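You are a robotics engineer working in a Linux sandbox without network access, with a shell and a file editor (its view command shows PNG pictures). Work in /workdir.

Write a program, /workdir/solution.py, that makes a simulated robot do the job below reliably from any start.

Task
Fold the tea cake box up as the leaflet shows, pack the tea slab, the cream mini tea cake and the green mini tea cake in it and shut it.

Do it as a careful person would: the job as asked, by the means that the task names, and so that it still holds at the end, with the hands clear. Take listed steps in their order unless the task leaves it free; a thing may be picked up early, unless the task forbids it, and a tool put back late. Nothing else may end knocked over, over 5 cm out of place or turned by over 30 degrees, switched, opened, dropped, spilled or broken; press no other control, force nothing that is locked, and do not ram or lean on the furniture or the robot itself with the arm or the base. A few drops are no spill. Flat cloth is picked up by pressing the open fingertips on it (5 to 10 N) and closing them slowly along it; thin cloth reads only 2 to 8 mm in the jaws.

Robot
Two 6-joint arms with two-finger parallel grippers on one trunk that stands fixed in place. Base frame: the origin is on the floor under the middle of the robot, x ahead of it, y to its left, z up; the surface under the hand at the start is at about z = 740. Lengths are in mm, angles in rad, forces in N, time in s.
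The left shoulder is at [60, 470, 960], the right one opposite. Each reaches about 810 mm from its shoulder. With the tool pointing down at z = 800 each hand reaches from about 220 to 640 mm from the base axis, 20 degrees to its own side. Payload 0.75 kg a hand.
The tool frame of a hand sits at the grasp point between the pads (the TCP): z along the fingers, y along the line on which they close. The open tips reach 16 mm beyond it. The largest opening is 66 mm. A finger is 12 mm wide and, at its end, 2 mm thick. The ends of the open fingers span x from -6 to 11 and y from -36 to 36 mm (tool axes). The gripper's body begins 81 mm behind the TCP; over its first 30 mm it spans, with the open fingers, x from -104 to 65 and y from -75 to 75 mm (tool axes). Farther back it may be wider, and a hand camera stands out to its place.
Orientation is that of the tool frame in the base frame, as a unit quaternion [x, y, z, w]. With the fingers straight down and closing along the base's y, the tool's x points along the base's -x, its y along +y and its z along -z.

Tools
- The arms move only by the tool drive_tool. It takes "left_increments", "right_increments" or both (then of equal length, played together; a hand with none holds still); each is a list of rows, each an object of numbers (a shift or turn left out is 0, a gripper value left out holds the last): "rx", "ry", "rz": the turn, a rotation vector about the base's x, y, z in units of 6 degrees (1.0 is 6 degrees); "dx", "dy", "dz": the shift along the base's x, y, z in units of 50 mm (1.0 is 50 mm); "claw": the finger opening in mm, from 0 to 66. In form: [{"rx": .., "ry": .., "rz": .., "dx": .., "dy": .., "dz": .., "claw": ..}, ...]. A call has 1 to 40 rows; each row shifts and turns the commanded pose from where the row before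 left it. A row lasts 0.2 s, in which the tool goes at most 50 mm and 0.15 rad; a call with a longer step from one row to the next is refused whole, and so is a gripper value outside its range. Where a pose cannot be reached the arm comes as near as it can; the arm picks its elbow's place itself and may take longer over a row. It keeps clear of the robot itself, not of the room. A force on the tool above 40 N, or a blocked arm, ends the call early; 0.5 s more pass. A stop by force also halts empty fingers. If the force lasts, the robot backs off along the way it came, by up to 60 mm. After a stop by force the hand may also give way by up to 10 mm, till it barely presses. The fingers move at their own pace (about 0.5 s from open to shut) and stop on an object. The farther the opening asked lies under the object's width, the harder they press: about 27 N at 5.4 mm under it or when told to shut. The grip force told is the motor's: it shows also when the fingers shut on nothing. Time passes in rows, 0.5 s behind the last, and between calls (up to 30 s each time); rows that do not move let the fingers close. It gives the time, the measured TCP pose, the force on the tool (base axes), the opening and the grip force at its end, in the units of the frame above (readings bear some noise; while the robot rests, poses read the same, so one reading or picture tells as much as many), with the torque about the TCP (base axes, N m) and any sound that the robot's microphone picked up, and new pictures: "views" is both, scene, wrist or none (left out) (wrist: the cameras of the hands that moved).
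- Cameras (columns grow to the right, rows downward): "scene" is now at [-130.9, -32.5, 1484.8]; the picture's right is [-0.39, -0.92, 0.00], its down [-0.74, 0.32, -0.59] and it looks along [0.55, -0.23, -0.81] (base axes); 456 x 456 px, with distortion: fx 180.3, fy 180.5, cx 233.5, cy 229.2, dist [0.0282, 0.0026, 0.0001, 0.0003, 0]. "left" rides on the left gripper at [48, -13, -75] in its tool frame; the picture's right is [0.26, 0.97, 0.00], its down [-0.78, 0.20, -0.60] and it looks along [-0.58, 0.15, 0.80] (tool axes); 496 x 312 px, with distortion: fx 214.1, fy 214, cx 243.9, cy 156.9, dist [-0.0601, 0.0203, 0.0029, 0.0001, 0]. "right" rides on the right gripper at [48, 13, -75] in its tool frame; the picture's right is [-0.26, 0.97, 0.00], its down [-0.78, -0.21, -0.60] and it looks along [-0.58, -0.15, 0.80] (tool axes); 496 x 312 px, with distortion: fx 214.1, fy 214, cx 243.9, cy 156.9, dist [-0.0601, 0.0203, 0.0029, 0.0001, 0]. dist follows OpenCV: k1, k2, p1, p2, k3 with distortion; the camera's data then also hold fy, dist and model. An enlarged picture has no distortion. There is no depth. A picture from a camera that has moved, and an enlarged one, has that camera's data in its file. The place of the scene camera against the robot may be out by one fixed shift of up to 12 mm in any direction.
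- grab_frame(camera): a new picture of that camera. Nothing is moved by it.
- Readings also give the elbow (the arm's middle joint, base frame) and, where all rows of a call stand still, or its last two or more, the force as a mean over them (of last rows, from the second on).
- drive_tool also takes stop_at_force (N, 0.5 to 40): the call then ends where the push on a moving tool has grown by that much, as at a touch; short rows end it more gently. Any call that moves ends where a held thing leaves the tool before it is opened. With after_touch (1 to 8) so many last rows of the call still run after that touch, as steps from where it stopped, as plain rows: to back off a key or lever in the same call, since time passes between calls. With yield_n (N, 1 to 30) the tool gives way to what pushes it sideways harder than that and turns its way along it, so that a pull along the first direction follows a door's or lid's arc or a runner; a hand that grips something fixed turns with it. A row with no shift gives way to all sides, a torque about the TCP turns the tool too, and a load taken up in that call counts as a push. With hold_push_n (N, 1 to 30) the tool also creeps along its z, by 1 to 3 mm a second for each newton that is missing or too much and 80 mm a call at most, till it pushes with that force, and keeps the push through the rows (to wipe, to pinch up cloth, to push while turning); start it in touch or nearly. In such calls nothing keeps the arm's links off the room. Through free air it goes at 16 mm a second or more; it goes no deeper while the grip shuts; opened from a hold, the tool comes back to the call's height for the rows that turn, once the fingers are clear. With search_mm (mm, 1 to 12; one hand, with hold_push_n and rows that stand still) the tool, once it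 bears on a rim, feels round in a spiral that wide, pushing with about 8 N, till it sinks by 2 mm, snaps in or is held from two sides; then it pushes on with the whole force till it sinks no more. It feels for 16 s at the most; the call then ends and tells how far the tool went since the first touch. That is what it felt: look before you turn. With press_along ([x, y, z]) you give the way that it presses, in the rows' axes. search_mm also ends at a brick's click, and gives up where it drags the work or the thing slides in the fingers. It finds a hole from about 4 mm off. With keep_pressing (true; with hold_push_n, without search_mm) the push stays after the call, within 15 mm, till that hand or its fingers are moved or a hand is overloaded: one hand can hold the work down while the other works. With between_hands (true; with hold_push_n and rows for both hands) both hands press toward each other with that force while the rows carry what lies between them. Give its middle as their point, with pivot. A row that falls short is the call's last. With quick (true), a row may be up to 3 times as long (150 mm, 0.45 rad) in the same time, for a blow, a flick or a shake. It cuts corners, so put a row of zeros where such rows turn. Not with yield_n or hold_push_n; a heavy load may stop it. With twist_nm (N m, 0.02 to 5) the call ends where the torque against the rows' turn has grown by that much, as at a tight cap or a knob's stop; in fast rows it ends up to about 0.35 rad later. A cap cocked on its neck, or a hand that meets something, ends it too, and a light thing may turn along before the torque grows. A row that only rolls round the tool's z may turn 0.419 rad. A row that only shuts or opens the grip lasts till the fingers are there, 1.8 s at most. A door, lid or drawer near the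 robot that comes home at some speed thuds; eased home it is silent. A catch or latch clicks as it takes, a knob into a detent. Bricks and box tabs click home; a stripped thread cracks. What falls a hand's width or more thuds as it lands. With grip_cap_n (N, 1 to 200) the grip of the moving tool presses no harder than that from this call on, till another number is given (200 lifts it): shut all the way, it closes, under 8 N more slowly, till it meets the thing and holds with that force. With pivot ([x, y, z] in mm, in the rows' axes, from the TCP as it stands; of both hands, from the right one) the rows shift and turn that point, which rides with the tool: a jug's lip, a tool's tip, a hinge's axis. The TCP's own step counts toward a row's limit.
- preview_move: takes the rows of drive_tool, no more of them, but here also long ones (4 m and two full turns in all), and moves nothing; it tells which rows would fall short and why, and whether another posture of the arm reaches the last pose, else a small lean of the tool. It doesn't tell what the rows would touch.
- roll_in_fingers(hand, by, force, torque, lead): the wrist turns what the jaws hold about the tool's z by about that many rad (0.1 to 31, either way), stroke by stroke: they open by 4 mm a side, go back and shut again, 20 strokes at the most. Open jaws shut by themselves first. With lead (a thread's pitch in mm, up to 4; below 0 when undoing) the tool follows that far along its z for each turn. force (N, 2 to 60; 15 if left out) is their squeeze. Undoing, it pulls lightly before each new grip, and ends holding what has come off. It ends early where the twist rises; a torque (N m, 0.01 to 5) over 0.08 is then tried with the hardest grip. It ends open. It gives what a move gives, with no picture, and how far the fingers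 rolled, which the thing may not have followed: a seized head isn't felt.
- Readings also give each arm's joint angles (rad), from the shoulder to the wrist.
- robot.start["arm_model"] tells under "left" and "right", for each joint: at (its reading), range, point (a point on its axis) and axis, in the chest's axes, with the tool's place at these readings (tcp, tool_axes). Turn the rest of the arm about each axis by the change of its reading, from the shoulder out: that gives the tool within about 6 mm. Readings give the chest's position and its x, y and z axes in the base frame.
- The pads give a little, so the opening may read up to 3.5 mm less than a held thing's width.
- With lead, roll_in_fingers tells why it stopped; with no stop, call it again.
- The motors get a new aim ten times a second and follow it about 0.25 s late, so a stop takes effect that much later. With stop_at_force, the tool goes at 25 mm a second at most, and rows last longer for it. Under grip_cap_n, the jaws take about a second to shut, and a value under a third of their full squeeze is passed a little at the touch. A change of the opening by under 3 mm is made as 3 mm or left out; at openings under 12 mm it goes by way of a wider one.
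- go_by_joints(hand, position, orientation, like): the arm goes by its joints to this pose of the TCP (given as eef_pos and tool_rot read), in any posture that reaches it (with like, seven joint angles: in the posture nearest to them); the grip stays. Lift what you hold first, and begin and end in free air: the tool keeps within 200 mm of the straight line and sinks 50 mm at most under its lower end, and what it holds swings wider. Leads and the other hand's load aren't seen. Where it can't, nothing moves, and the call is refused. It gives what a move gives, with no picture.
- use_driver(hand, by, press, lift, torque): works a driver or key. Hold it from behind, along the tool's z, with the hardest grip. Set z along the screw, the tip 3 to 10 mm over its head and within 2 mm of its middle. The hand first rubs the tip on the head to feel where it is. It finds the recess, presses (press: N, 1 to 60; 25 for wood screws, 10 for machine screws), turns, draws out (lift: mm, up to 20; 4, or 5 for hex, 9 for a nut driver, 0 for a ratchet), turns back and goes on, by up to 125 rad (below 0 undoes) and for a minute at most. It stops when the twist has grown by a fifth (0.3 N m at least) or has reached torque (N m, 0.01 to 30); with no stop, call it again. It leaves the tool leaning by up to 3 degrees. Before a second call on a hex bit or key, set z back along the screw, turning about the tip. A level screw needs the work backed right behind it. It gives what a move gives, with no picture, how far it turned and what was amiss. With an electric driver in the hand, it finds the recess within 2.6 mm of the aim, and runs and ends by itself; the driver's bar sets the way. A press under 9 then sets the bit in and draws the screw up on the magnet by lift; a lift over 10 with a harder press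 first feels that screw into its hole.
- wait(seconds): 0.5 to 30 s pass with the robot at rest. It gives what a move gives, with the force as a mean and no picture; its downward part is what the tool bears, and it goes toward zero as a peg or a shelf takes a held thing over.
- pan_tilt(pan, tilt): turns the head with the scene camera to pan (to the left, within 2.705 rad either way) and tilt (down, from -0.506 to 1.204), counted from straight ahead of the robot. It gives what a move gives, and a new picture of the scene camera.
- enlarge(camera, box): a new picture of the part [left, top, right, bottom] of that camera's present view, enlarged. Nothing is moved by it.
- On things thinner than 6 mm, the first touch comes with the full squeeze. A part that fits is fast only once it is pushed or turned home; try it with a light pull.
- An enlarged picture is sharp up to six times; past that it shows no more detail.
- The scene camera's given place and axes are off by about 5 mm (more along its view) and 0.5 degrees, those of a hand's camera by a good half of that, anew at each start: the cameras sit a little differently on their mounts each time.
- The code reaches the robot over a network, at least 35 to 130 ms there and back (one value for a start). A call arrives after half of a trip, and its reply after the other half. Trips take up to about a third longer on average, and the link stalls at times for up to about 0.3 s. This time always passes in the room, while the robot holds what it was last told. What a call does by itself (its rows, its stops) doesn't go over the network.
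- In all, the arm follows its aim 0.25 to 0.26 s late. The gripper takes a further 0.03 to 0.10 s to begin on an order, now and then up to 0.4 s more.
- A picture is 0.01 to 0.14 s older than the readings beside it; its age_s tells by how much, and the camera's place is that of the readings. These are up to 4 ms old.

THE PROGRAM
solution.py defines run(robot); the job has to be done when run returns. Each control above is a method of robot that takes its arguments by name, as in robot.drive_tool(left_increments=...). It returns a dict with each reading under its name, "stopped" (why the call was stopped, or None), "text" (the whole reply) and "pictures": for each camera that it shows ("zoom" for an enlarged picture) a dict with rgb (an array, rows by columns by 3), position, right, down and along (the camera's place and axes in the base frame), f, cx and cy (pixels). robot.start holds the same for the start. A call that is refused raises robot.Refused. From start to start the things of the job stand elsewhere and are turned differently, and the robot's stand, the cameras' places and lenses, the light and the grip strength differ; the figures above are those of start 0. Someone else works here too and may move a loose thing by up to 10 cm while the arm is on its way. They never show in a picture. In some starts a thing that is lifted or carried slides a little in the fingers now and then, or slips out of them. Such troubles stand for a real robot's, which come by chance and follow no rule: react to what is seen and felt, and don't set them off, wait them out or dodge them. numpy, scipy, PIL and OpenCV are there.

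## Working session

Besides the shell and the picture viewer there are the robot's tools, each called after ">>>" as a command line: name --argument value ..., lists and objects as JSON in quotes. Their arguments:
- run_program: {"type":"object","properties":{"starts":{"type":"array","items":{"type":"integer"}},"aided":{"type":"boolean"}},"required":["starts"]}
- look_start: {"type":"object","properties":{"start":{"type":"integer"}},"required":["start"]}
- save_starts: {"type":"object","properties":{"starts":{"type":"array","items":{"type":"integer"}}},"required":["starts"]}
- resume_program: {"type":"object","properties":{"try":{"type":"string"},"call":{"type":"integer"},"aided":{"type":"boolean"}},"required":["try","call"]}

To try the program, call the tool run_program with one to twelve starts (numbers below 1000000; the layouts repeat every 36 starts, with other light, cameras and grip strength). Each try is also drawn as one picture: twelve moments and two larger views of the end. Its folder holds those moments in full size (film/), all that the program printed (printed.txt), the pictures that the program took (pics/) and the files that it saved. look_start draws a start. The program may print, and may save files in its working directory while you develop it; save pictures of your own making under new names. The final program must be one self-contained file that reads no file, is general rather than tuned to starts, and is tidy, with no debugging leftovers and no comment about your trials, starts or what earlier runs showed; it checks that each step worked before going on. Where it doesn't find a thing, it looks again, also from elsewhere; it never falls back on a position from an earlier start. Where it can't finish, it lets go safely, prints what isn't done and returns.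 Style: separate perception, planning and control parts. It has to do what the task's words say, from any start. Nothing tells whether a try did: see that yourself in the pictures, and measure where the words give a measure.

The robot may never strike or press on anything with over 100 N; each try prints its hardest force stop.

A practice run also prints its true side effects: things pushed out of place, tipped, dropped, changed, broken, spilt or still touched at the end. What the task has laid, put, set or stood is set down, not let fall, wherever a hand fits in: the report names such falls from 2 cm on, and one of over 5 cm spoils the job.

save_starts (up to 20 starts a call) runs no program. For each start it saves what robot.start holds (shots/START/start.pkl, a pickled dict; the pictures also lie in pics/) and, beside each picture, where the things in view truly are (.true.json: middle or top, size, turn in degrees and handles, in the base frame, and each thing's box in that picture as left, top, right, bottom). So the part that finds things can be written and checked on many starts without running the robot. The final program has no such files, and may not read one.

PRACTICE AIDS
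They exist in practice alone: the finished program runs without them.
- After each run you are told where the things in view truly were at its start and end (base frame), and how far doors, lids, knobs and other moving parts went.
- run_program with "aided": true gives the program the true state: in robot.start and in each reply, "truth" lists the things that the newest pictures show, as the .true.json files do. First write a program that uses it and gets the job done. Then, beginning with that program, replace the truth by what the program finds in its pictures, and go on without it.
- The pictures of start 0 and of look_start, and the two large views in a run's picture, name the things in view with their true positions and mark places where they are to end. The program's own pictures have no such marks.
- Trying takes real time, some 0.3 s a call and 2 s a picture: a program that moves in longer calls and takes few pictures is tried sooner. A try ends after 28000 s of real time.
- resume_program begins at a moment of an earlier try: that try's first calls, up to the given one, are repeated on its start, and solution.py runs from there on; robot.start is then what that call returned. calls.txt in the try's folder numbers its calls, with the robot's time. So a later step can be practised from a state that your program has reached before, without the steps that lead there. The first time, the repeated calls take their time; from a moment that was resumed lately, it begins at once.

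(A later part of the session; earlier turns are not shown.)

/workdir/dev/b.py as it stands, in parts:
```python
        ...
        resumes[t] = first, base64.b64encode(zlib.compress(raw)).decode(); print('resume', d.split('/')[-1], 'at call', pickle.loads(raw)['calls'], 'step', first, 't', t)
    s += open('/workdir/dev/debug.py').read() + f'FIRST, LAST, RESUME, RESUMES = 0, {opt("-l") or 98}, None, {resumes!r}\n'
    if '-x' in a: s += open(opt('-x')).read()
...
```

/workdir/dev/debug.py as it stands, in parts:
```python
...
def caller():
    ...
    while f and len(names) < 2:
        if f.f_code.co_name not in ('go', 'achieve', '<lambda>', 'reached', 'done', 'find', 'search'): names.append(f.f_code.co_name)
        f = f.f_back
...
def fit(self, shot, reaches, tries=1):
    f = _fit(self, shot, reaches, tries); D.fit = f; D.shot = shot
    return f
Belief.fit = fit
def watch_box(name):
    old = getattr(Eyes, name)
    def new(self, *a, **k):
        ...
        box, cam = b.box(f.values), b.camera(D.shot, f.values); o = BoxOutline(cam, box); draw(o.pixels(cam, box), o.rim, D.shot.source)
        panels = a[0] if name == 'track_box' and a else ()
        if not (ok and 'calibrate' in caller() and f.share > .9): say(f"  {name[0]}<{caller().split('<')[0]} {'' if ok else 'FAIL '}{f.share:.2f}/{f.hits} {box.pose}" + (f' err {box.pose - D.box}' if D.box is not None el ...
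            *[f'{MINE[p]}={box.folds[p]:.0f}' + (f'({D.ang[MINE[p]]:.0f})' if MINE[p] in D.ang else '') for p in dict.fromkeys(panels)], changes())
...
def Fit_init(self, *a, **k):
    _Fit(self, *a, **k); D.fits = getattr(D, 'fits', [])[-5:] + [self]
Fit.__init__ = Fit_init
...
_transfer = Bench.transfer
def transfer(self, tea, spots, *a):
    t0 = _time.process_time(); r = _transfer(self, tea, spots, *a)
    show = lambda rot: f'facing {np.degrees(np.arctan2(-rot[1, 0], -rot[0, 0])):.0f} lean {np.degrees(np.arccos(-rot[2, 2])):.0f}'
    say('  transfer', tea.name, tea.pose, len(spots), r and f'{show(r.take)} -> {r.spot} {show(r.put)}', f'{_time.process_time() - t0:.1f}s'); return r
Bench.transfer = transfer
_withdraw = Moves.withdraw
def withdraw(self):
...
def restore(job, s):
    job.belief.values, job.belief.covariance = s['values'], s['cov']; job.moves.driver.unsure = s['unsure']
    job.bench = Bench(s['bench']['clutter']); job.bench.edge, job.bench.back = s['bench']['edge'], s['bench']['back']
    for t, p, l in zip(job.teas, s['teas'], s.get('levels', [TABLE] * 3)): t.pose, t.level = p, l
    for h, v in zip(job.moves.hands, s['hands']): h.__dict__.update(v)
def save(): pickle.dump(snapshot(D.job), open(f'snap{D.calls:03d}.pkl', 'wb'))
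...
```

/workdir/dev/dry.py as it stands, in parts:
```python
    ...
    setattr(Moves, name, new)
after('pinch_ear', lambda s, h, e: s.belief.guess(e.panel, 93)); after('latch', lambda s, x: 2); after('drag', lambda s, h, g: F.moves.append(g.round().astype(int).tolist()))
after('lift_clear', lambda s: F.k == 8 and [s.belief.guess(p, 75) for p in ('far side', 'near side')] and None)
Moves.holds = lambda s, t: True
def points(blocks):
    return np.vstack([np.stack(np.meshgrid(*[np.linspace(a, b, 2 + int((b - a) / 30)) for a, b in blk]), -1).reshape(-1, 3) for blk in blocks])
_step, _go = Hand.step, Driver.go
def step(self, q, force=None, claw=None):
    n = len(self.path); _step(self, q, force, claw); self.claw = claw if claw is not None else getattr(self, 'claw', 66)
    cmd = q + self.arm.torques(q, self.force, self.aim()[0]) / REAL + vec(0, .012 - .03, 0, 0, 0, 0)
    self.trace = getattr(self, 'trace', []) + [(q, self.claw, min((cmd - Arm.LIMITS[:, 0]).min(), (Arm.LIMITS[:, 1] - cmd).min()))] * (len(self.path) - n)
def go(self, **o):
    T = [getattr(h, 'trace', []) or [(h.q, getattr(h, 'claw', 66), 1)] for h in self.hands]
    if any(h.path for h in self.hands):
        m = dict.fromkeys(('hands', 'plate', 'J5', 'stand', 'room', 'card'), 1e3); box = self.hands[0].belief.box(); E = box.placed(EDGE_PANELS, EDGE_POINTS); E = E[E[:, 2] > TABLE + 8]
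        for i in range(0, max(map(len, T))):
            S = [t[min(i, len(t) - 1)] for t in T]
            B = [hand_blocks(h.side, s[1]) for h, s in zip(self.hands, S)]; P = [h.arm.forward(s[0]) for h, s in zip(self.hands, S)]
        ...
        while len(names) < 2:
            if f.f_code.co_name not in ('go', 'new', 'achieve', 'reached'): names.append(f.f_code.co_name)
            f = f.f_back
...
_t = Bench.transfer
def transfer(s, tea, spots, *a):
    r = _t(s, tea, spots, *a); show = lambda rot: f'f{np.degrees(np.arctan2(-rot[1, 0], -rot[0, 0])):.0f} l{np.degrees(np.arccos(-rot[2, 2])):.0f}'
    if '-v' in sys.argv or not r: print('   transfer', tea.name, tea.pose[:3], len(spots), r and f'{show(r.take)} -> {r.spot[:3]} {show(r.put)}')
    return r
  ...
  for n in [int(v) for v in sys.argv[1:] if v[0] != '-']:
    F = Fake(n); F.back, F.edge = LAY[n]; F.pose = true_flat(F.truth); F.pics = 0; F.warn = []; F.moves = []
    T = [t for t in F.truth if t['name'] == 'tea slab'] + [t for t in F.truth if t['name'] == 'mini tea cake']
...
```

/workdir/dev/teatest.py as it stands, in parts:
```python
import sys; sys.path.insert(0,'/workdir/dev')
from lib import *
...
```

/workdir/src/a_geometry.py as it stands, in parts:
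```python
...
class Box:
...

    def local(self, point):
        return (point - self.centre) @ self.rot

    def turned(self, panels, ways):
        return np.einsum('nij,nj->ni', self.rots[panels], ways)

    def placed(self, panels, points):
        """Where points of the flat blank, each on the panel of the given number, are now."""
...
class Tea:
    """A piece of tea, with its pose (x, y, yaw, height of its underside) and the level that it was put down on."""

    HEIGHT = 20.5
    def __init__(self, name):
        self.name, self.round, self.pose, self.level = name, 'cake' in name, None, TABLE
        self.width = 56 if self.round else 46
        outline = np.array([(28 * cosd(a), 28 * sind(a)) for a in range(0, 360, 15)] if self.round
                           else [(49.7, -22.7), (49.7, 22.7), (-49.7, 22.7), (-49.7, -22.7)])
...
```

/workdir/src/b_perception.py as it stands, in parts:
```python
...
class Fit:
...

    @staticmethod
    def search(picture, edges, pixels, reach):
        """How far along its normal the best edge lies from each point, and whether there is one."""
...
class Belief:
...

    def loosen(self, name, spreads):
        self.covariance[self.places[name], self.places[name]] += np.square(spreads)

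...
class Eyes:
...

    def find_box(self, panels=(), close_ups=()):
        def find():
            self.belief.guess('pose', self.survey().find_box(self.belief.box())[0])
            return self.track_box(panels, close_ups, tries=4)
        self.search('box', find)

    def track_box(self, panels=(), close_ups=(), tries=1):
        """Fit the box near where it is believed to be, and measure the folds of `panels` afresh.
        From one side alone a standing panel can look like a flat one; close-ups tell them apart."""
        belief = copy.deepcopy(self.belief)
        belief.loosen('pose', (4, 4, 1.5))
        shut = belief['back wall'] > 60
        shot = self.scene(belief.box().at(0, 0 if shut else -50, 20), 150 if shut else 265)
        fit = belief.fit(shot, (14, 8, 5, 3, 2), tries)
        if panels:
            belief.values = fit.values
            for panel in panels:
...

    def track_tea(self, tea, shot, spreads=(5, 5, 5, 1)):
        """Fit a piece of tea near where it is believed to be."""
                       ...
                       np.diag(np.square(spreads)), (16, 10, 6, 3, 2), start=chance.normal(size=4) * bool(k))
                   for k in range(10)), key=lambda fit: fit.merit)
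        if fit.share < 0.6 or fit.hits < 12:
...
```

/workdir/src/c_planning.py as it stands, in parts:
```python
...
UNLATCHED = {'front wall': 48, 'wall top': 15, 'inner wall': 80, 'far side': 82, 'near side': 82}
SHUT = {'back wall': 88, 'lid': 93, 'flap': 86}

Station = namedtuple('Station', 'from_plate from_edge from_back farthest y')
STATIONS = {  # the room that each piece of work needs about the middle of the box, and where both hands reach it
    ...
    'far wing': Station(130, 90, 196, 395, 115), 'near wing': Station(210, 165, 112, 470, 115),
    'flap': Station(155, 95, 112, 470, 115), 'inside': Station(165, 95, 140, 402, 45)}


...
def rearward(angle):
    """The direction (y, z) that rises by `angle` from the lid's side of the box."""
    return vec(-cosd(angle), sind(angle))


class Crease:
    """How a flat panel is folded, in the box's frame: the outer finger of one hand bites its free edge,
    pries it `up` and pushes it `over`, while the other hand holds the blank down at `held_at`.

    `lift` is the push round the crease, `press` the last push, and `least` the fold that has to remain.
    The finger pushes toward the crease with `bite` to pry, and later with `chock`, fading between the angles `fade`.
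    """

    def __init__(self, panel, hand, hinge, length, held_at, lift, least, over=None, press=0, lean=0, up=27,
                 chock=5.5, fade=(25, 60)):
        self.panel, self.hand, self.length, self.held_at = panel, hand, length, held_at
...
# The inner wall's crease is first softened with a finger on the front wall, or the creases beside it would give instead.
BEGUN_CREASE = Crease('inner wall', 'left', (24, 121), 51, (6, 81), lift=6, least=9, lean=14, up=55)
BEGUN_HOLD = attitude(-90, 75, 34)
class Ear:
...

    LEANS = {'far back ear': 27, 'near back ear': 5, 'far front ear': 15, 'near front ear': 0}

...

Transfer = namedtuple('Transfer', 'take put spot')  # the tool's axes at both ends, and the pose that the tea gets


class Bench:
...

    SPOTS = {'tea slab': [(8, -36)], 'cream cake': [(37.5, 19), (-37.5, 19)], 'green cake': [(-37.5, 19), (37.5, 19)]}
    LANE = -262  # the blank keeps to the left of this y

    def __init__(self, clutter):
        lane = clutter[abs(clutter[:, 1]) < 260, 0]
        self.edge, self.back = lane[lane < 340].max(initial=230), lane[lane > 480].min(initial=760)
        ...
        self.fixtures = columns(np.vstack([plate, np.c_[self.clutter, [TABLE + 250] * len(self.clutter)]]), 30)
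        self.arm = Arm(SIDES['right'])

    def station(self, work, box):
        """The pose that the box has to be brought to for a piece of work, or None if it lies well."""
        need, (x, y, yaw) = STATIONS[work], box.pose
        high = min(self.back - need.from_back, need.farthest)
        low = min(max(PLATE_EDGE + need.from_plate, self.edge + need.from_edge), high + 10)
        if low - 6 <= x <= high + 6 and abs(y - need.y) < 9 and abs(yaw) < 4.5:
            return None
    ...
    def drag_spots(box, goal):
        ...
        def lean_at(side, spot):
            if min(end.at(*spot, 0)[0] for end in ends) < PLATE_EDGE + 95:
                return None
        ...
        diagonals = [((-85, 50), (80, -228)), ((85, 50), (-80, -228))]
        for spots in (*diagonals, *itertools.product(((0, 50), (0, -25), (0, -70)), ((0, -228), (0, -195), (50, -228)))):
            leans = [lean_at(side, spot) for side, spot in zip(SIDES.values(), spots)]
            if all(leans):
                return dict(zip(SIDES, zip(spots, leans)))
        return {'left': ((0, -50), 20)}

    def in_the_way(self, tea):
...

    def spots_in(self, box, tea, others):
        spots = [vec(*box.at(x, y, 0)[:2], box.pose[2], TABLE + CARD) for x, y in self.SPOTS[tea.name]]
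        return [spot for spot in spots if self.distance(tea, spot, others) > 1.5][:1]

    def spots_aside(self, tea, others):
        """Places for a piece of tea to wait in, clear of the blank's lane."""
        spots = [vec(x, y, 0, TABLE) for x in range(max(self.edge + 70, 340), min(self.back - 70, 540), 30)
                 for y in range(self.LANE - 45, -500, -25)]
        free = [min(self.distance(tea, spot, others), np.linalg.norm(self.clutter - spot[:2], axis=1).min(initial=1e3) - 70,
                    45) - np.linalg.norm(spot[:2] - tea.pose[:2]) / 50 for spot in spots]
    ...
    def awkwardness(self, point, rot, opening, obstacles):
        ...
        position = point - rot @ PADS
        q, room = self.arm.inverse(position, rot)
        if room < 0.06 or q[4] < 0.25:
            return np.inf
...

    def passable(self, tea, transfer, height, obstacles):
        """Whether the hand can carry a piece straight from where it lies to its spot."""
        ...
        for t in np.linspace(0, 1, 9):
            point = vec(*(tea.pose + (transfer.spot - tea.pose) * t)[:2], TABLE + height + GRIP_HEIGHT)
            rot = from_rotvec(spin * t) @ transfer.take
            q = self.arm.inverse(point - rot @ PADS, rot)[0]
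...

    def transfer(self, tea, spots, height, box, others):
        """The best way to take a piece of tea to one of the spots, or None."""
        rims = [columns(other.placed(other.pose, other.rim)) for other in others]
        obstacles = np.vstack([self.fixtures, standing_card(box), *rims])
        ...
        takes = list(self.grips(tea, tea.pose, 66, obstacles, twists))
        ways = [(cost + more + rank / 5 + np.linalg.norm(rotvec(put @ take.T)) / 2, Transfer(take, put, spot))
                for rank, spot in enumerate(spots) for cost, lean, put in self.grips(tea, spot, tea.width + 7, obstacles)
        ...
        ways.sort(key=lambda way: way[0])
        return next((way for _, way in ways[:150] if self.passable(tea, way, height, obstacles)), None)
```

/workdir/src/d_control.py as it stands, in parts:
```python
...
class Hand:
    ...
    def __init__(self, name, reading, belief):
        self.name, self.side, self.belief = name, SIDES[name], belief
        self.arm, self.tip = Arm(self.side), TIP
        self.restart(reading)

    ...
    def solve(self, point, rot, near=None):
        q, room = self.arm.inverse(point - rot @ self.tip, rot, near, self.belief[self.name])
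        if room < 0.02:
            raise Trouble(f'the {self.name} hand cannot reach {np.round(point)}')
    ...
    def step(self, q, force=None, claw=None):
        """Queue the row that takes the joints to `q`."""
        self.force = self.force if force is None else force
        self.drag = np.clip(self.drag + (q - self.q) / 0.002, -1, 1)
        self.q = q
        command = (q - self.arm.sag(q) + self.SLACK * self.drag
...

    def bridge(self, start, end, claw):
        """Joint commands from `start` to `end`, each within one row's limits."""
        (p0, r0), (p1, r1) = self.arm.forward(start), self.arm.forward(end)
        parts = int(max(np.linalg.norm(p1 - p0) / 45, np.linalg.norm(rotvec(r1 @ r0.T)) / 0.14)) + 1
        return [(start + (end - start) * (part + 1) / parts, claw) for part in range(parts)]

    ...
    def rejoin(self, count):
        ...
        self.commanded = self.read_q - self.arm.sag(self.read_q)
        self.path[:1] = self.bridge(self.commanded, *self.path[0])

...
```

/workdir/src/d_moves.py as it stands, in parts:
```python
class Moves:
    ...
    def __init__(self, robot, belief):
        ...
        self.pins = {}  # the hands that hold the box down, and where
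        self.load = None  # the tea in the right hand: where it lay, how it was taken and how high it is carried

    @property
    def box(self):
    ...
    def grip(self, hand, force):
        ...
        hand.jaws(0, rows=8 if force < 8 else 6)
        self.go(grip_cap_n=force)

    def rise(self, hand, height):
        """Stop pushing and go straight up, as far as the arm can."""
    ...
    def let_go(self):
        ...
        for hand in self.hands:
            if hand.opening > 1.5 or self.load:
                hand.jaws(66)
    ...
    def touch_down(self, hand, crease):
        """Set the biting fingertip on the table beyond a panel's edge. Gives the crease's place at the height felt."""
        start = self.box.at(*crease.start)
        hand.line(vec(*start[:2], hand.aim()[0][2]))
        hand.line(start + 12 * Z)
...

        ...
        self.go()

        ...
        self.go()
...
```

```bash
cd /workdir && cp -r src /tmp/src_067 && python3 - <<'EOF'
import sys; sys.path.insert(0,'/workdir/dev')
from sub import sub
sub('src/a_geometry.py',
('''    """A piece of tea, with its pose (x, y, yaw, height of its underside) and the level that it was put down on."""
''','''    """A piece of tea, with its pose (x, y, yaw, height of its underside) and the level that it was put down on."""
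'''),
('''    def local(self, point):
        return (point - self.centre) @ self.rot
''','''    def local(self, point):
        return (point - self.centre) @ self.rot

    def carried(self, pose, before):
        """Where a pose (x, y, yaw, height) in the box has got to since the box stood as `before`."""
        return vec(*self.at(*before.local(vec(*pose[:2], TABLE)))[:2], pose[2] + self.pose[2] - before.pose[2], pose[3])
'''),
('''        self.name, self.round, self.pose, self.level = name, 'cake' in name, None, TABLE
''','''        self.name, self.round, self.pose, self.level = name, 'cake' in name, None, TABLE
        self.packed_in = None  # the box, as it stood when this piece was last seen in it
'''))
sub('src/b_perception.py',
('''    def loosen(self, name, spreads):
''','''    def slide(self, way):
        """Take note that the box has slid this far over the table."""
        self.values[self.places['pose'][:2]] += way[:2]
        self.loosen('pose', (2, 2, 1))

    def loosen(self, name, spreads):
'''),
('''    def find_box(self, panels=(), close_ups=()):
        def find():
            self.belief.guess('pose', self.survey().find_box(self.belief.box())[0])
            return self.track_box(panels, close_ups, tries=4)
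        self.search('box', find)

    def track_box(self, panels=(), close_ups=(), tries=1):
        """Fit the box near where it is believed to be, and measure the folds of `panels` afresh.
        From one side alone a standing panel can look like a flat one; close-ups tell them apart."""
        belief = copy.deepcopy(self.belief)
        belief.loosen('pose', (4, 4, 1.5))
        shut = belief['back wall'] > 60
        shot = self.scene(belief.box().at(0, 0 if shut else -50, 20), 150 if shut else 265)
        fit = belief.fit(shot, (14, 8, 5, 3, 2), tries)
        if panels:
''','''    def find_box(self, panels=(), close_ups=(), states=({},)):
        def find():
            view = self.survey()
            for state in states:
                self.belief.expect(state, 8)
                self.belief.guess('pose', view.find_box(self.belief.box())[0])
                if self.track_box(panels, close_ups, states, tries=4):
                    return True
            return False
        self.search('box', find)

    def track_box(self, panels=(), close_ups=(), states=({},), tries=1):
        """Fit the box near where it is believed to be, in the best of some `states`, and measure `panels` afresh.
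        From one side alone a standing panel can look like a flat one; close-ups tell them apart."""
        shot, fits = self.scene(self.belief.box().at(0, -50, 20), 265), []
        for state in states:
            belief = copy.deepcopy(self.belief)
            belief.expect(state, 8)
            belief.loosen('pose', (4, 4, 1.5))
            fits.append((belief, belief.fit(shot, (14, 8, 5, 3, 2), max(tries, len(states)))))
        belief, fit = max(fits, key=lambda pair: pair[1].merit)
        if panels:
'''),
('''    def track_tea(self, tea, shot, spreads=(5, 5, 5, 1)):''','''    def track_tea(self, tea, shot, spreads=(8, 8, 5, 1)):'''),
('''                   for k in range(10)), key''','''                   for k in range(14)), key'''))
sub('src/c_planning.py',
('''SHUT = {'back wall': 88, 'lid': 93, 'flap': 86}
''','''LID_STATES = [dict(zip(('back wall', 'lid', 'flap'), folds))  # shut, sprung open, raised, lifted and flat
              for folds in ((88, 93, 86), (58, 40, 62), (48, 4, 60), (25, 4, 60), (3, 0, 60))]
FLOOR_GAP = (0, 4)  # a place on the floor that the packed tea leaves free
'''),
('''Station = namedtuple('Station', 'from_plate from_edge from_back farthest y')''','''Station = namedtuple('Station', 'from_plate from_edge from_back farthest y slack', defaults=[1])'''),
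('''    'flap': Station(155, 95, 112, 470, 115), 'inside': Station(165, 95, 140, 402, 45)}''','''    'flap': Station(155, 95, 112, 470, 115),
    'inside': Station(165, 95, 140, 400, 45), 'lid': Station(165, 95, 140, 400, 45, slack=2.5)}'''),
('''    return vec(-cosd(angle), sind(angle))

''','''    return vec(-cosd(angle), sind(angle))


def on_lid(back, lid, radius):
    """Where (y, z) a fingertip touches the lid's outer face, `radius` from its crease, at these two folds."""
    return BACK_HINGE + 50.5 * rearward(back) + radius * rearward(back + lid) + 2 * rearward(back + lid - 90)


def on_flap(lid, flap):
    """Where (y, z) a fingertip touches the flap's outer face while the back wall is upright."""
    return LID_HINGE + 123 * rearward(90 + lid) + 29 * rearward(90 + lid + flap) + 2.5 * rearward(lid + flap)

'''),
('lift=6, least=9, lean=14, up=55)','lift=6, least=14, lean=14, up=62)'),
("LEANS = {'far back ear': 27,","LEANS = {'far back ear': 34,"),
('''Transfer = namedtuple('Transfer', 'take put spot')  # the tool's axes at both ends, and the pose that the tea gets
''','''# How a piece of tea is moved: the tool's axes at both ends, the pose that the piece gets, and how high it is carried.
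Transfer = namedtuple('Transfer', 'take put spot height')
'''),
("'cream cake': [(37.5, 19), (-37.5, 19)], 'green cake': [(-37.5, 19), (37.5, 19)]}","'cream cake': [(38, 19), (-38, 19)], 'green cake': [(-38, 19), (38, 19)]}"),
('''    def __init__(self, clutter):
''','''    def __init__(self, clutter, errors):
        """`errors` are those of the right arm, which moves the tea."""
'''),
('''        self.arm = Arm(SIDES['right'])

    def station(self, work, box):
        """The pose that the box has to be brought to for a piece of work, or None if it lies well."""
        need, (x, y, yaw) = STATIONS[work], box.pose
''','''        self.arm, self.errors = Arm(SIDES['right']), errors

    def station(self, work, box, slack):
        """The pose that the box has to be brought to for a piece of work, or None if it lies well."""
        need, (x, y, yaw) = STATIONS[work], box.pose
        slack = max(slack, need.slack)
'''),
('''if low - 6 <= x <= high + 6 and abs(y - need.y) < 9 and abs(yaw) < 4.5:''','''if low - 6 * slack <= x <= high + 6 * slack and abs(y - need.y) < 9 * slack and abs(yaw) < 4.5 * slack:'''),
('''    @staticmethod
    def drag_spots(box, goal):''','''    def drag_spots(self, box, goal):'''),
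('''for end in ends) < PLATE_EDGE + 95:''','''for end in ends) < max(PLATE_EDGE + 95, self.edge + 12):'''),
('''        for spots in (*diagonals, *itertools.product(((0, 50), (0, -25), (0, -70)), ((0, -228), (0, -195), (50, -228)))):
            leans = [lean_at(side, spot) for side, spot in zip(SIDES.values(), spots)]
            if all(leans):
                return dict(zip(SIDES, zip(spots, leans)))
        return {'left': ((0, -50), 20)}
''','''        middles = itertools.product(((0, 50), FLOOR_GAP, (0, -70)), ((0, -228), (0, -195), (50, -228)))
        for spots in (*diagonals, *middles):
            leans = [lean_at(side, spot) for side, spot in zip(SIDES.values(), spots)]
            if all(leans):
                return dict(zip(SIDES, zip(spots, leans)))
        return {'left': (FLOOR_GAP, 18)}
'''),
('''    def spots_in(self, box, tea, others):
        spots = [vec(*box.at(x, y, 0)[:2], box.pose[2], TABLE + CARD) for x, y in self.SPOTS[tea.name]]
        return [spot for spot in spots if self.distance(tea, spot, others) > 1.5][:1]
''','''    def spots_in(self, box, tea, others):
        """A piece's own place in the box or, if others lie there, the roomiest ones that are left."""
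        def free(places):
            spots = [vec(*box.at(x, y, 0)[:2], box.pose[2], TABLE + CARD) for x, y in places]
            return [spot for spot in spots if self.distance(tea, spot, others) > 1.5]

        rest = itertools.product(range(-56, 57, 14), (19, -7, -31))
        return free(self.SPOTS[tea.name])[:1] or sorted(free(rest), key=lambda spot: -self.distance(tea, spot, others))[:4]
'''),
('''        q, room = self.arm.inverse(position, rot)
        if room < 0.06 or''','''        q, room = self.arm.inverse(position, rot, errors=self.errors)
        if room < 0.075 or'''),
('''    def passable(self, tea, transfer, height, obstacles):''','''    def passable(self, tea, transfer, obstacles):'''),
('''TABLE + height + GRIP_HEIGHT)
            rot = from''','''TABLE + transfer.height + GRIP_HEIGHT)
            rot = from'''),
('''    def transfer(self, tea, spots, height, box, others):
        """The best way to take a piece of tea to one of the spots, or None."""
''','''    def transfer(self, tea, box, others, into_box):
        """The best way to take a piece of tea into the box or aside, or None."""
        spots = self.spots_in(box, tea, others) if into_box else self.spots_aside(tea, others)
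        height = 66 if into_box or np.linalg.norm(tea.pose[:2] - box.pose[:2]) < 200 else 28
'''),
('Transfer(take, put, spot))','Transfer(take, put, spot, height))'),
('self.passable(tea, way, height, obstacles)','self.passable(tea, way, obstacles)'))
sub('src/d_control.py',
('''        self.arm, self.tip = Arm(self.side), TIP
''','''        self.arm, self.tip, self.gripping = Arm(self.side), TIP, False
'''),
('if room < 0.02:','if room < 0.005:'),
('''        self.force = self.force if force is None else force
        self.drag =''','''        self.force = self.force if force is None else force
        self.gripping &= not claw
        self.drag ='''),
('''    def bridge(self, start, end, claw):''','''    def bridge(self, start, end, claw, rows=1):'''),
('''        parts = int(max(np.linalg.norm(p1 - p0) / 45, np.linalg.norm(rotvec(r1 @ r0.T)) / 0.14)) + 1
''','''        parts = max(rows, int(max(np.linalg.norm(p1 - p0) / 45, np.linalg.norm(rotvec(r1 @ r0.T)) / 0.14)) + 1)
'''),
('self.bridge(self.commanded, *self.path[0])','self.bridge(self.commanded, *self.path[0], rows=3)'))
s=open('/workdir/src/d_moves.py').read()
a,b=s.index('    def across(self, y, z):'),len(s)
s=s[:a]+'''    def across(self, y, z):
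        return self.box.at(0, y, z)

    def lift_lid(self):
        """Pull the lid and the back wall up by the flap, so that they keep a gap for the fingers."""
        hand = self.right

        def pose(angle):
            lean = max(28 - angle, -13)
            place = BACK_HINGE + 174 * rearward(angle) + 17 * rearward(90 - lean)
            return self.across(*place), self.box.rot @ attitude(0, 90, lean)

        point, rot = pose(0)
        hand.line(point - 70 * rot[:, 2], rot, claw=34)
        hand.line(point)
        self.grip(hand, 15)
        for angle in (*range(3, 73, 3), *range(67, 31, -5)):
            hand.to(*pose(angle))
        hand.jaws(50)
        hand.shift(40 * Z)
        self.go()

    def raise_lid(self, start):
        """Crease the back wall: push it upright by the lid's underside, from the fold `start`, and let it spring back."""
        hand, box = self.right, self.box

        def pose(angle, radius=150):
            lean = np.interp(angle, [55, 90], [62, 36])
            gap = 2 + 25 * np.tan(np.radians(max(0, 113 - lean - angle)))
            place = BACK_HINGE + radius * rearward(angle) + gap * rearward(angle - 90)
            return self.across(*place), box.rot @ attitude(0, 90, lean)

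        hand.line(self.across(-285, 180), box.rot @ attitude(0, 90, 15), claw=0)
        hand.line(*pose(start, 200))
        hand.line(*pose(start))
        for angle in np.linspace(start + 3, 90, 13):
            hand.to(*pose(angle), force=1.5 * box.along(0, *rearward(angle + 90)))
        self.go()
        for angle in range(83, 39, -7):
            hand.to(*pose(angle), force=NONE)
        hand.line(*pose(41, 215))
        self.go()

    def lid_pose(self, back, lid):
        """The right hand's pose and opening with its upper finger on the lid. That finger sticks where it is put;
        the hand turns about it so that, late in the fold, the lower one backs the back wall."""
        upper, opening = on_lid(back, lid, self.lid_radius), np.interp(lid, [10, 35], [0, 66])
        lean = np.degrees(np.arccos(np.clip((upper[0] + 69) / 66, cosd(40), 1)))
        lean = np.clip(118 - back - lid, lean, 66)
        middle = upper - opening / 2 * vec(cosd(lean), sind(lean))
        return self.across(*middle), self.box.rot @ attitude(0, 90, lean), opening

    def push_lid(self, back, lid, forward, down):
        point, rot, opening = self.lid_pose(back, lid)
        self.right.to(point, rot, self.box.along(0, forward, -down), opening)

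    def finger_on_lid(self):
        """Where (y, z) the right hand's upper fingertip is, counted from the lid's crease."""
        self.go()
        point, rot = self.right.where()
        return self.box.local(point + rot[:, 1] * self.right.opening / 2)[1:] - LID_HINGE

    def feel_lid(self):
        """The lid's fold, as the height of the finger on it tells; the rest shows how far the box has slid."""
        y, z = self.finger_on_lid()
        lid = np.degrees(np.arccos(np.clip((z - 1.8) / self.lid_radius, -1, 1)))
        self.belief.slide(self.box.along(0, y + LID_HINGE[0] - on_lid(90, lid, self.lid_radius)[0], 0))
        return lid

    def tip_lid(self, back, lid):
        """Push the lid on from these folds until its flap hangs over the front wall. The left hand stops the box."""
        left, right = self.left, self.right
        self.lid_radius, last = 56, max(60, lid)
        point, rot, opening = self.lid_pose(back - 10, lid)
        left.line(self.across(80, 40))
        left.line(self.across(69, 40), pace=3)
        right.line(point - 100 * rot[:, 2], rot, claw=opening)
        right.line(point)
        self.go()
        rises = [(angle, lid, np.interp(angle, [50, 90], [0, 2.5])) for angle in np.linspace(back - 6, 90, 12)]
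        tips = [(90, angle, np.interp(angle, [5, 30, 60], [2.5, 4, 4.5])) for angle in np.arange(last, lid, -3.5)[::-1]]
        for back, lid, force in rises + tips:
            forward, up = force * rearward(back + lid + 90)
            self.push_lid(back, lid, forward, 0.4 * force - up)
            left.push(self.box.along(0, -forward - 0.5, -0.4 * force), rows=1)
        self.go()
        self.belief.slide(self.box.along(0, self.box.local(left.where()[0])[1] - 69, 0))
        self.lid_radius = np.linalg.norm(self.finger_on_lid())
        if self.feel_lid() < 47 or abs(self.lid_radius - 56) > 14:
            raise Trouble('the lid jams')
        for _ in range(3):
            self.push_lid(90, last, 1, 5.5)
        left.push(NONE)
        left.line(self.across(90, 50))

    def tuck_flap(self):
        """The left hand turns the flap in behind the front wall while the right one lowers the lid."""
        left, box = self.left, self.box
        left.line(self.across(98, 105))
        lid = min(self.feel_lid(), 62)
        left.line(self.across(*on_flap(lid, 40)))
        for flap in (*range(48, 81, 8), *range(85, 110, 4)):
            force = np.interp(flap, [55, 109], [0, 4.5])
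            left.to(self.across(*on_flap(lid, flap)), force=force * box.along(0, *rearward(240 + flap)))
            self.push_lid(90, 60, 1 + force, 5.5)
        self.feel_lid()
        for lid in range(62, 73, 2):
            self.push_lid(90, lid, 5, 5.5)
            left.to(self.across(*on_flap(lid, 109)))
        for down in (6, 8, 10, 12):
            for lid in (74, 76, 78) if down == 6 else (78, 78):
                self.push_lid(90, lid, 4.5, down)
                left.to(self.across(53.5, 60), force=box.along(0, -4.5, -1))
            if self.feel_lid() > 73:
                break
        else:
            raise Trouble('the flap does not go in')
        for share in (0.66, 0.33, 0):
            self.push_lid(90, 78, 1 + 3.5 * share, down)
            left.to(self.across(61.5 - 8 * share, 61), force=box.along(0, -4.5 * share, 0))
        left.shift(box.along(0, 25, 8), pace=8)

    def press_lid(self):
        """Press the lid home; the flap's spring against the front wall keeps it there."""
        for lid in np.linspace(max(78, self.feel_lid()), 90, 6):
            self.push_lid(90, lid, 0.5, 7)
        self.right.push(-12 * Z)
        self.go()
        self.right.push(NONE, rows=2)
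        self.right.shift(self.box.along(0, -3, 8), pace=2)
        self.right.shift(self.box.along(0, -10, 50))
        self.go()
'''
open('/workdir/src/d_moves.py','w').write(s)
sub('src/d_moves.py',
('''        self.load = None  # the tea in the right hand: where it lay, how it was taken and how high it is carried
''','''        self.load = None  # the tea in the right hand: where it lay, how it was taken and how high it is carried
        self.lid_radius = None  # how far from its crease the right hand touches the lid
'''),
('''        self.go(grip_cap_n=force)

    def rise''','''        hand.gripping = True
        self.go(grip_cap_n=force)

    def rise'''),
('if hand.opening > 1.5 or self.load:','if hand.opening > 1.5 or hand.gripping:'),
('''        start = self.box.at(*crease.start)
        hand.line(vec''','''        start = self.box.at(*crease.start)
        self.rise(hand, 15)
        hand.line(vec'''),
('''    def bite(self, hand, holder, crease, hinge, force, seat=0.0):
        """Slide the fingertip against the panel's edge, pressing it down with `seat` so that it bites at the foot."""
        way = self.box.along(*crease.way)
        hand.line(hinge + (crease.length + 8) * way, force=-2 * Z)
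        hand.line(hinge + (crease.length - 1) * way, force=-3 * way - 1.5 * Z, rows=4)
''','''    def bite(self, hand, holder, crease, hinge, force, glide=1.5, seat=0.0):
        """Slide the fingertip against the panel's edge. It bears on the table with `glide` on its way,
        and then with `seat`, so that it bites at the foot. Tells how far beyond the edge it has stopped."""
        way = self.box.along(*crease.way)
        hand.line(hinge + (crease.length + 8) * way, force=-(glide + 0.5) * Z)
        hand.line(hinge + (crease.length - 1) * way, force=-3 * way - glide * Z, rows=4)
'''),
('''        holder.push(-self.HOLD * Z + force / 2 * way, rows=9)
        self.go()

    def pry(self, hand, holder, crease, hinge):''','''        holder.push(-self.HOLD * Z + force / 2 * way, rows=9)
        self.go()
        return (hand.where()[0] - hinge) @ way - crease.length

    def pry(self, hand, holder, crease):'''),
('''        self.bite(hand, holder, crease, hinge, crease.bite, seat=6)
        hinge = hinge + np.clip((hand.where()[0] - hinge) @ way - length, -4, 4) * way
''','''        for glide in (2.3, 4, 6):
            hinge = self.touch_down(hand, crease)
            beyond = self.bite(hand, holder, crease, hinge, crease.bite, glide, seat=6)
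            if beyond > -12:
                break
            holder.push(-self.HOLD * Z)
        else:
            raise Trouble('the fingertip does not catch the edge')
        hinge = hinge + np.clip(beyond, -4, 4) * way
'''),
('''            holder.push(-self.HOLD * Z - (push @ way) / 2 * way, rows=1)
''','''            holder.push(-np.interp(angle, [120, 160], [self.HOLD, 13]) * Z - (push @ way) / 2 * way, rows=1)
'''),
('''    def raise_front_wall(self, x, start):
        """Raise the front wall from the fold `start` with the outer finger; the inner one comes over the inner wall."""
        def jaws_at(angle, radius, back=0.0, **how):
            lean = np.interp(angle, [10, 40, 90], [30, 36, 48])
            outer = FRONT_HINGE + radius * vec(cosd(angle), sind(angle)) + 3 * vec(sind(angle), -cosd(angle))
            outer += back * vec(sind(lean), cosd(lean))
            opening = np.interp(angle, [15, 30, 45, 55], [42, 46, 58, 66])
            self.straddle(x, outer, outer + opening * vec(-cosd(lean), sind(lean)), **how)

        if start < 30:
            self.straddle(x, vec(144, 40), vec(79, 51))
            jaws_at(6, 70)
            first = 8
        else:
            first = start - 10
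            jaws_at(first, 44, back=60)
        for angle in np.linspace(first, 88, 10):
            push = 3 * (angle > first) * self.box.along(0, -sind(angle), cosd(angle))
            jaws_at(angle, np.interp(angle, [10, 50], [50, 44]), force=push)
        self.go()
''','''    def push_front_wall(self, x, angle, radius, lean, opening=66, force=0.0, back=0.0):
        """Put the left hand's outer finger under the front wall, or `back` from there along the fingers."""
        outer = FRONT_HINGE + radius * vec(cosd(angle), sind(angle)) + 3 * vec(sind(angle), -cosd(angle))
        outer += back * vec(sind(lean), cosd(lean))
        self.straddle(x, outer, outer + opening * vec(-cosd(lean), sind(lean)),
                      force=force * self.box.along(0, -sind(angle), cosd(angle)))

    def crease_front_wall(self, x):
        """Push the front wall upright by its top and let it spring back; the inner finger comes over the inner wall."""
        self.straddle(x, vec(144, 40), vec(79, 51))
        self.push_front_wall(x, 6, 70, 30, 42)
        for angle in np.linspace(8, 88, 10):
            lean, opening = np.interp(angle, [10, 40, 90], [30, 36, 48]), np.interp(angle, [15, 30, 45, 55], [42, 46, 58, 66])
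            self.push_front_wall(x, angle, np.interp(angle, [10, 50], [50, 44]), lean, opening, force=3 * (angle > 8))
        self.go()
        for angle, lean in ((75, 51), (62, 54), (50, 57), (38, 60)):
            self.push_front_wall(x, angle, 44, lean)

    def stand_front_wall(self, x, start):
        """Push the creased front wall upright from the fold `start`, low enough that the finger need not slide later."""
        for angle in np.linspace(start - 9, 85, 7):
            self.push_front_wall(x, angle, 33, np.interp(angle, [50, 85], [60, 53]), force=np.interp(angle, [50, 85], [0, 5]))
        self.go()
'''),
('np.interp(angle, [55, 120, 180], [44, 29, 16])','np.interp(angle, [110, 145, 180], [33, 23.5, 16])'),
('''            jaws_at(aim, -3.5, 3 * (aim > 80))
        angle, outward, down = reached(aim), 0, 5
''','''            jaws_at(aim, -4.5, 3 * (aim > 80))
        angle, outward, down = reached(aim), -1, 5
'''),
('''        self.over(tea.pose, rot, 0, pace=8)
        self.grip(self.right, 4.5)
''','''        self.over(tea.pose, rot, 14 * abs(rot[2, 1]), pace=8)
        self.grip(self.right, 12)
'''))
sub('src/e_job.py',
('''                ('shut the lid', self.shut)]''','''                ('raise the back wall', self.raise_back),
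                ('shut the lid', self.shut)]'''),
('''    def look(self, *panels):
        """Park the hands, find the box again and measure the folds of these panels."""''','''    def look(self, *panels, states=({},)):
        """Park the hands, find the box again in one of these states, and measure the folds of these panels."""'''),
('''        if not self.eyes.track_box(panels, close_ups):
            self.eyes.find_box(panels, close_ups)
        return self.box.folds
''','''        if not self.eyes.track_box(panels, close_ups, states):
            self.eyes.find_box(panels, close_ups, states)
        for tea in self.teas:
            if tea.packed_in:
                tea.pose, tea.packed_in = self.box.carried(tea.pose, tea.packed_in), self.box
        return self.box.folds
'''),
("self.bench = Bench(self.eyes.survey().not_table(self.box, self.teas))","self.bench = Bench(self.eyes.survey().not_table(self.box, self.teas), self.belief['right'])"),
("goal = self.bench.station(work, self.box)","goal = self.bench.station(work, self.box, slack=max(1, drags / 3))"),
("loose = [tea for tea in self.teas if not self.bench.inside(tea, self.box)]","loose = [tea for tea in self.teas if not tea.packed_in]"),
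('''        hinge = moves.touch_down(hand, crease)
        if self.box.folds[crease.panel] < 7 or not crease.over:
            hinge = moves.pry(hand, holder, crease, hinge)
''','''        if self.box.folds[crease.panel] < 7 or not crease.over:
            hinge = moves.pry(hand, holder, crease)
        else:
            hinge = moves.touch_down(hand, crease)
'''),
("self.pin(moves.left, moves.right, spot, 24)","self.pin(moves.left, moves.right, spot, 21)"),
('''        try:
            moves.raise_front_wall(x, start)
''','''        try:
            if start < 30:
                moves.crease_front_wall(x)
            else:
                moves.push_front_wall(x, start - 9, 33, 60, back=60)
            moves.stand_front_wall(x, start if start >= 30 else UNLATCHED['front wall'])
'''))
s=open('/workdir/src/e_job.py').read()
a,b=s.index('    def set_aside(self, _, tea):'),s.index('def run(robot):')
s=s[:a]+'''    def set_aside(self, _, tea):
        transfer = self.bench.transfer(tea, self.box, self.others(tea), into_box=False)
        if transfer is None:
            raise Trouble(f'the hand has no way to the {tea.name}')
        self.carry(tea, transfer)

    def is_packed(self, tea):
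        self.eyes.refind_tea(tea)
        tea.packed_in = self.box if self.bench.inside(tea, self.box) else None
        return bool(tea.packed_in)

    def pack(self, tea):
        self.achieve(self.try_pack, lambda: self.look() and self.is_packed(tea), tea)

    def try_pack(self, attempt, tea):
        self.station('inside')
        self.eyes.refind_tea(tea)
        transfer = self.bench.transfer(tea, self.box, self.others(tea), into_box=True)
        if transfer:
            self.carry(tea, transfer, self.box)
        else:
            self.set_aside(attempt, tea)

    def carry(self, tea, transfer, box=None):
        """Move a piece of tea, into the `box` if one is given, looking closely before both the grip and the release."""
        moves, hand, planned, spot = self.moves, self.moves.right, tea.pose, transfer.spot
        moves.poise_over(tea, transfer.take)
        moves.over(tea.pose, transfer.take, 35)
        moves.go()
        if not self.eyes.track_tea(tea, self.eyes.wrist(hand)) or apart(planned, tea.pose) > 30:
            raise Trouble(f'the {tea.name} has moved')
        moves.take(tea, turnd(Z, 0 if tea.round else tea.pose[2] - planned[2]) @ transfer.take, transfer.height)
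        moves.over(spot, transfer.put, transfer.height, pace=20)
        moves.go()
        if not moves.holds(tea):
            raise Trouble(f'the {tea.name} slipped out of the fingers')
        if box:
            self.confirm(hand)
            self.eyes.sight_box(hand)
            spot = self.box.carried(spot, box)
        held = hand.where()[0] - GRIP_HEIGHT * Z
        tea.pose = vec(*held[:2], spot[2], held[2])
        self.eyes.track_tea(tea, self.eyes.wrist(hand), (4, 4, 4, 2))
        moves.set_down(tea, spot, vec(*tea.pose[:2], tea.pose[3]) - held, box.along(0, 8, 0) if box else NONE)

    def raise_back(self):
        for tea in self.teas:
            if not self.is_packed(tea):
                self.pack(tea)
        self.achieve(self.try_back, lambda: self.look(states=LID_STATES)['back wall'] > 35)

    def try_back(self, _):
        moves = self.moves
        self.station('lid')
        start = self.box.folds['back wall']
        moves.poise_to_hold(moves.left, FLOOR_GAP, 18)
        moves.poise(moves.right, TIP, (0, -280), attitude(0, 90, 28), 34)
        self.pin(moves.right, moves.left, FLOOR_GAP)
        if start < 18:
            moves.lift_lid()
        moves.raise_lid(27 if start < 18 else start - 5)

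    def shut(self):
        def done():
            folds = self.look(states=LID_STATES)
            return folds['back wall'] > 80 and folds['back wall'] + folds['lid'] > 174

        self.achieve(self.try_shut, done)

    def try_shut(self, attempt):
        moves = self.moves
        if self.box.folds['back wall'] < 35:
            return self.try_back(attempt)
        self.station('lid')
        moves.poise(moves.left, TIP, (0, 100), attitude(0, -90, 50), 0, height=100)
        moves.poise(moves.right, TIP, (0, -270), attitude(0, 90, 40), 0, height=130)
        self.confirm(moves.left)
        for hand in moves.hands:
            self.eyes.sight_box(hand)
        back, lid = self.box.folds['back wall'], self.box.folds['lid']
        moves.tip_lid(back, lid)
        if lid < 74:
            moves.tuck_flap()
        return moves.press_lid()


'''+s[b:]
open('/workdir/src/e_job.py','w').write(s)
sub('dev/debug.py',
("job.bench = Bench(s['bench']['clutter'])","job.bench = Bench(s['bench']['clutter'], job.belief['right'])"),
("t.pose, t.level = p, l\n","t.pose, t.level = p, l; t.packed_in = job.box if job.bench.inside(t, job.box) else None\n"),
("def transfer(self, tea, spots, *a):","def transfer(self, tea, *a, **k):"),("_transfer(self, tea, spots, *a)","_transfer(self, tea, *a, **k)"),("tea.pose, len(spots), r and","tea.pose, r and"),
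("panels = a[0] if name == 'track_box' and a else ()","panels = a[0] if name == 'track_box' and a else ()\n        if len(a) > 2 and len(a[2]) > 1: panels = ('back wall', 'lid', 'flap')"),
("    f = _fit(self, shot, reaches, tries); D.fit = f; D.shot = shot\n","    f = _fit(self, shot, reaches, tries)\n    if getattr(D, 'shot', None) is not shot or len(reaches) < 4 or f.merit > D.fit.merit: D.fit = f\n    D.shot = shot\n"),
("'reached', 'done',","'reached', 'finger_on_lid', 'feel_lid', 'done',"),
("D.fits = getattr(D, 'fits', [])[-5:] + [self]","D.fits = getattr(D, 'fits', [])[-13:] + [self]"),
("_withdraw = Moves.withdraw","""_feel = Moves.feel_lid
def feel_lid(self):
    r = _feel(self); say(f'  felt lid={r:.0f} r={self.lid_radius:.0f} box', self.box.pose, 'err', D.box is not None and self.box.pose - D.box); return r
Moves.feel_lid = feel_lid
_withdraw = Moves.withdraw"""))
sub('dev/dry.py',
("after('latch', lambda s, x: 2); ",""),
("def transfer(s, tea, spots, *a):","def transfer(s, tea, *a, **k):"),("r = _t(s, tea, spots, *a);","r = _t(s, tea, *a, **k);"),("tea.pose[:3], len(spots), r and","tea.pose[:3], r and"),
("Moves.holds = lambda s, t: True","""Moves.holds = lambda s, t: True
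after('raise_lid', lambda s, a: s.belief.expect(LID_STATES[2], 2)); after('press_lid', lambda s: s.belief.expect(LID_STATES[0], 2))
_look = Job.look
def look(s, *a, **k):
    if JITTER and F.moves and F.seen != len(F.moves):
        F.seen = len(F.moves); s.belief.guess('pose', s.belief['pose'] + RNG.choice([-1, 1], 3) * vec(5.9 + 8 * (RNG.random() < .5), 8.9, 4.4))
    return _look(s, *a, **k)
Job.look = look; JITTER = '-j' in sys.argv; RNG = np.random.default_rng(int(time.time()))
_prep = Job.prepare
def prepare(s):
    _prep(s)
    if JITTER:
        v = pickle.load(open(sorted(glob.glob(RNG.choice(glob.glob('/workdir/runs/067*')) + '/snap*.pkl'))[-1], 'rb'))['values']; s.belief.values[:36] = v[:36]; s.bench.errors = s.belief['right']
Job.prepare = prepare"""),
("F.moves = []","F.moves = []; F.seen = 0"),
("'achieve', 'reached')","'achieve', 'reached', 'finger_on_lid', 'feel_lid')"))
EOF
python3 dev/dry.py 5 2 8 -v 2>&1 | cut -c1-900; python3 dev/teatest.py | cut -c1-110
```

```text
== layout 5 [393.7 103.8  -2.9]
   transfer tea slab [ 381. -268.  155.] f-25 l12 -> [ 340. -307.    0.] f0 l12
   transfer tea slab [ 340. -307.    0.] f180 l0 -> [396.   9.   0.] f180 l0
   transfer cream cake [ 490. -294.  -36.] f-150 l20 -> [426.  64.   0.] f-105 l20
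   transfer green cake [ 350. -437.  154.] f-15 l12 -> [350.  64.   0.] f-60 l12
The box is folded, packed and shut.
   calls 271 pics 110 time 809 [[324, 55, 0], [416, 55, 0], [343, 55, 0], [393, 55, 0], [350, 47, 0], [332, 115, 0], [403, 115, 0], [388, 45, 0]]
    7:bite<pry hands=8; 7:pry<try_fold hands=8; 7:pry<try_fold hands=12; 7:pry<try_fold hands=13; 7:pry<try_fold hands=14; 7:pry<try_fold hands=9; 7:pry<try_fold hands=6; 7:pry<try_fold hands=3; 7:lift_clear<fold hands=8; 9:roll_inner_wall<try_front hands=11; 9:roll_inner_wall<try_front hands=10; 9:grip<pinch_front hands=10; 9:pinch_front<try_front hands=15; 9:lift_clear<build_front hands=15; 9:park<look hands=3; 17:tip_lid<try_shut card=-21; 17:tuck_flap<try_shut card=-20; 17:tuck_flap<try_shut card=-18; 17:press_lid<try_shut card=4; 17:press_lid<try_shut card=-2
== layout 2 [490.9 215.7 -14.6]
   transfer tea slab [ 582. -244.   73.] f-107 l20 -> [ 512. -407.    0.] f0 l20
   transfer cream cake [ 412. -170. -122.] f105 l20 -> [ 362. -307.    0.] f105 l20
   transfer tea slab [ 512. -407.    0.] f180 l12 -> [401.5   9.    0. ] f180 l12
   transfer cream cake [ 362. -307.    0.] f-90 l28 -> [431.5  64.    0. ] f-105 l28
   transfer green cake [ 465. -300.  -17.] f-60 l12 -> [355.5  64.    0. ] f-60 l12
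The box is folded, packed and shut.
   calls 275 pics 108 time 821 [[364, 55, 0], [474, 55, 0], [392, 55, 0], [388, 115, 0], [464, 115, 0], [394, 45, 0]]
    7:pin<try_fold room=4; 7:bite<pry hands=8 room=4; 7:pry<try_fold hands=8; 7:pry<try_fold hands=12; 7:pry<try_fold hands=13; 7:pry<try_fold hands=14; 7:pry<try_fold hands=9; 7:pry<try_fold hands=6; 7:pry<try_fold hands=3; 7:lift_clear<fold hands=8 room=4; 9:roll_inner_wall<try_front hands=11; 9:roll_inner_wall<try_front hands=10; 9:grip<pinch_front hands=10; 9:pinch_front<try_front hands=15; 9:lift_clear<build_front hands=15; 17:tip_lid<try_shut card=-21; 17:tuck_flap<try_shut card=-20; 17:tuck_flap<try_shut card=-18; 17:press_lid<try_shut card=4; 17:press_lid<try_shut card=-2
== layout 8 [343. 135.  -1.]
   transfer tea slab [ 426. -229.  161.] f161 l20 -> [ 340. -432.    0.] f0 l20
   transfer green cake [ 311. -215.  135.] f120 l20 -> [ 430. -357.    0.] f135 l20
   transfer tea slab [ 340. -432.    0.] f-0 l0 -> [388.   9.   0.] f-0 l0
   transfer cream cake [ 356. -328.    5.] f-30 l20 -> [418.  64.   0.] f-105 l20
   transfer green cake [ 430. -357.    0.] f-90 l12 -> [342.  64.   0.] f-60 l12
The box is folded, packed and shut.
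   calls 283 pics 114 time 843 [[316, 55, 0], [412, 55, 0], [336, 55, 0], [393, 55, 0], [345, 47, 0], [326, 115, 0], [403, 115, 0], [380, 45, 0]]
    1:touch_down<pry stand=9; 1:bite<pry stand=9; 1:bite<push_over stand=9; 7:bite<pry hands=8; 7:pry<try_fold hands=8; 7:pry<try_fold hands=12; 7:pry<try_fold hands=13; 7:pry<try_fold hands=14; 7:pry<try_fold hands=9; 7:pry<try_fold hands=6; 7:pry<try_fold hands=3; 7:lift_clear<fold hands=8; 9:nudge_wall<try_front plate=6; 9:roll_inner_wall<try_front hands=11; 9:roll_inner_wall<try_front hands=10; 9:grip<pinch_front hands=10; 9:pinch_front<try_front hands=15; 9:lift_clear<build_front hands=15; 9:park<look hands=2; 13:park<look stand=8; 17:tip_lid<try_shut card=-21; 17:tuck_flap<try_shut card=-20; 17:tuck_flap<try_shut card=-18; 17:press_lid<try_shut card=4; 17:press_lid<try_shut card=-2
(300, 1500, 3)
start10:402 cream cake right  1.0 1.00 1.00 0.14 spread 22.1 shift [ 1.5 -0.8 -0.   0.6]
_start7:157 tea slab right  1.0 0.97 0.96 0.99 spread 3.0 shift [-0.3  1.4  0.3 -1. ]
_start7:261 cream cake scene  0.0 0.00 0.00 0.00 spread 10.4 shift [0. 0. 0. 0.]
140 mean share 0.9624800393876792 old 0.8774285714285713 0.441601284344991
```

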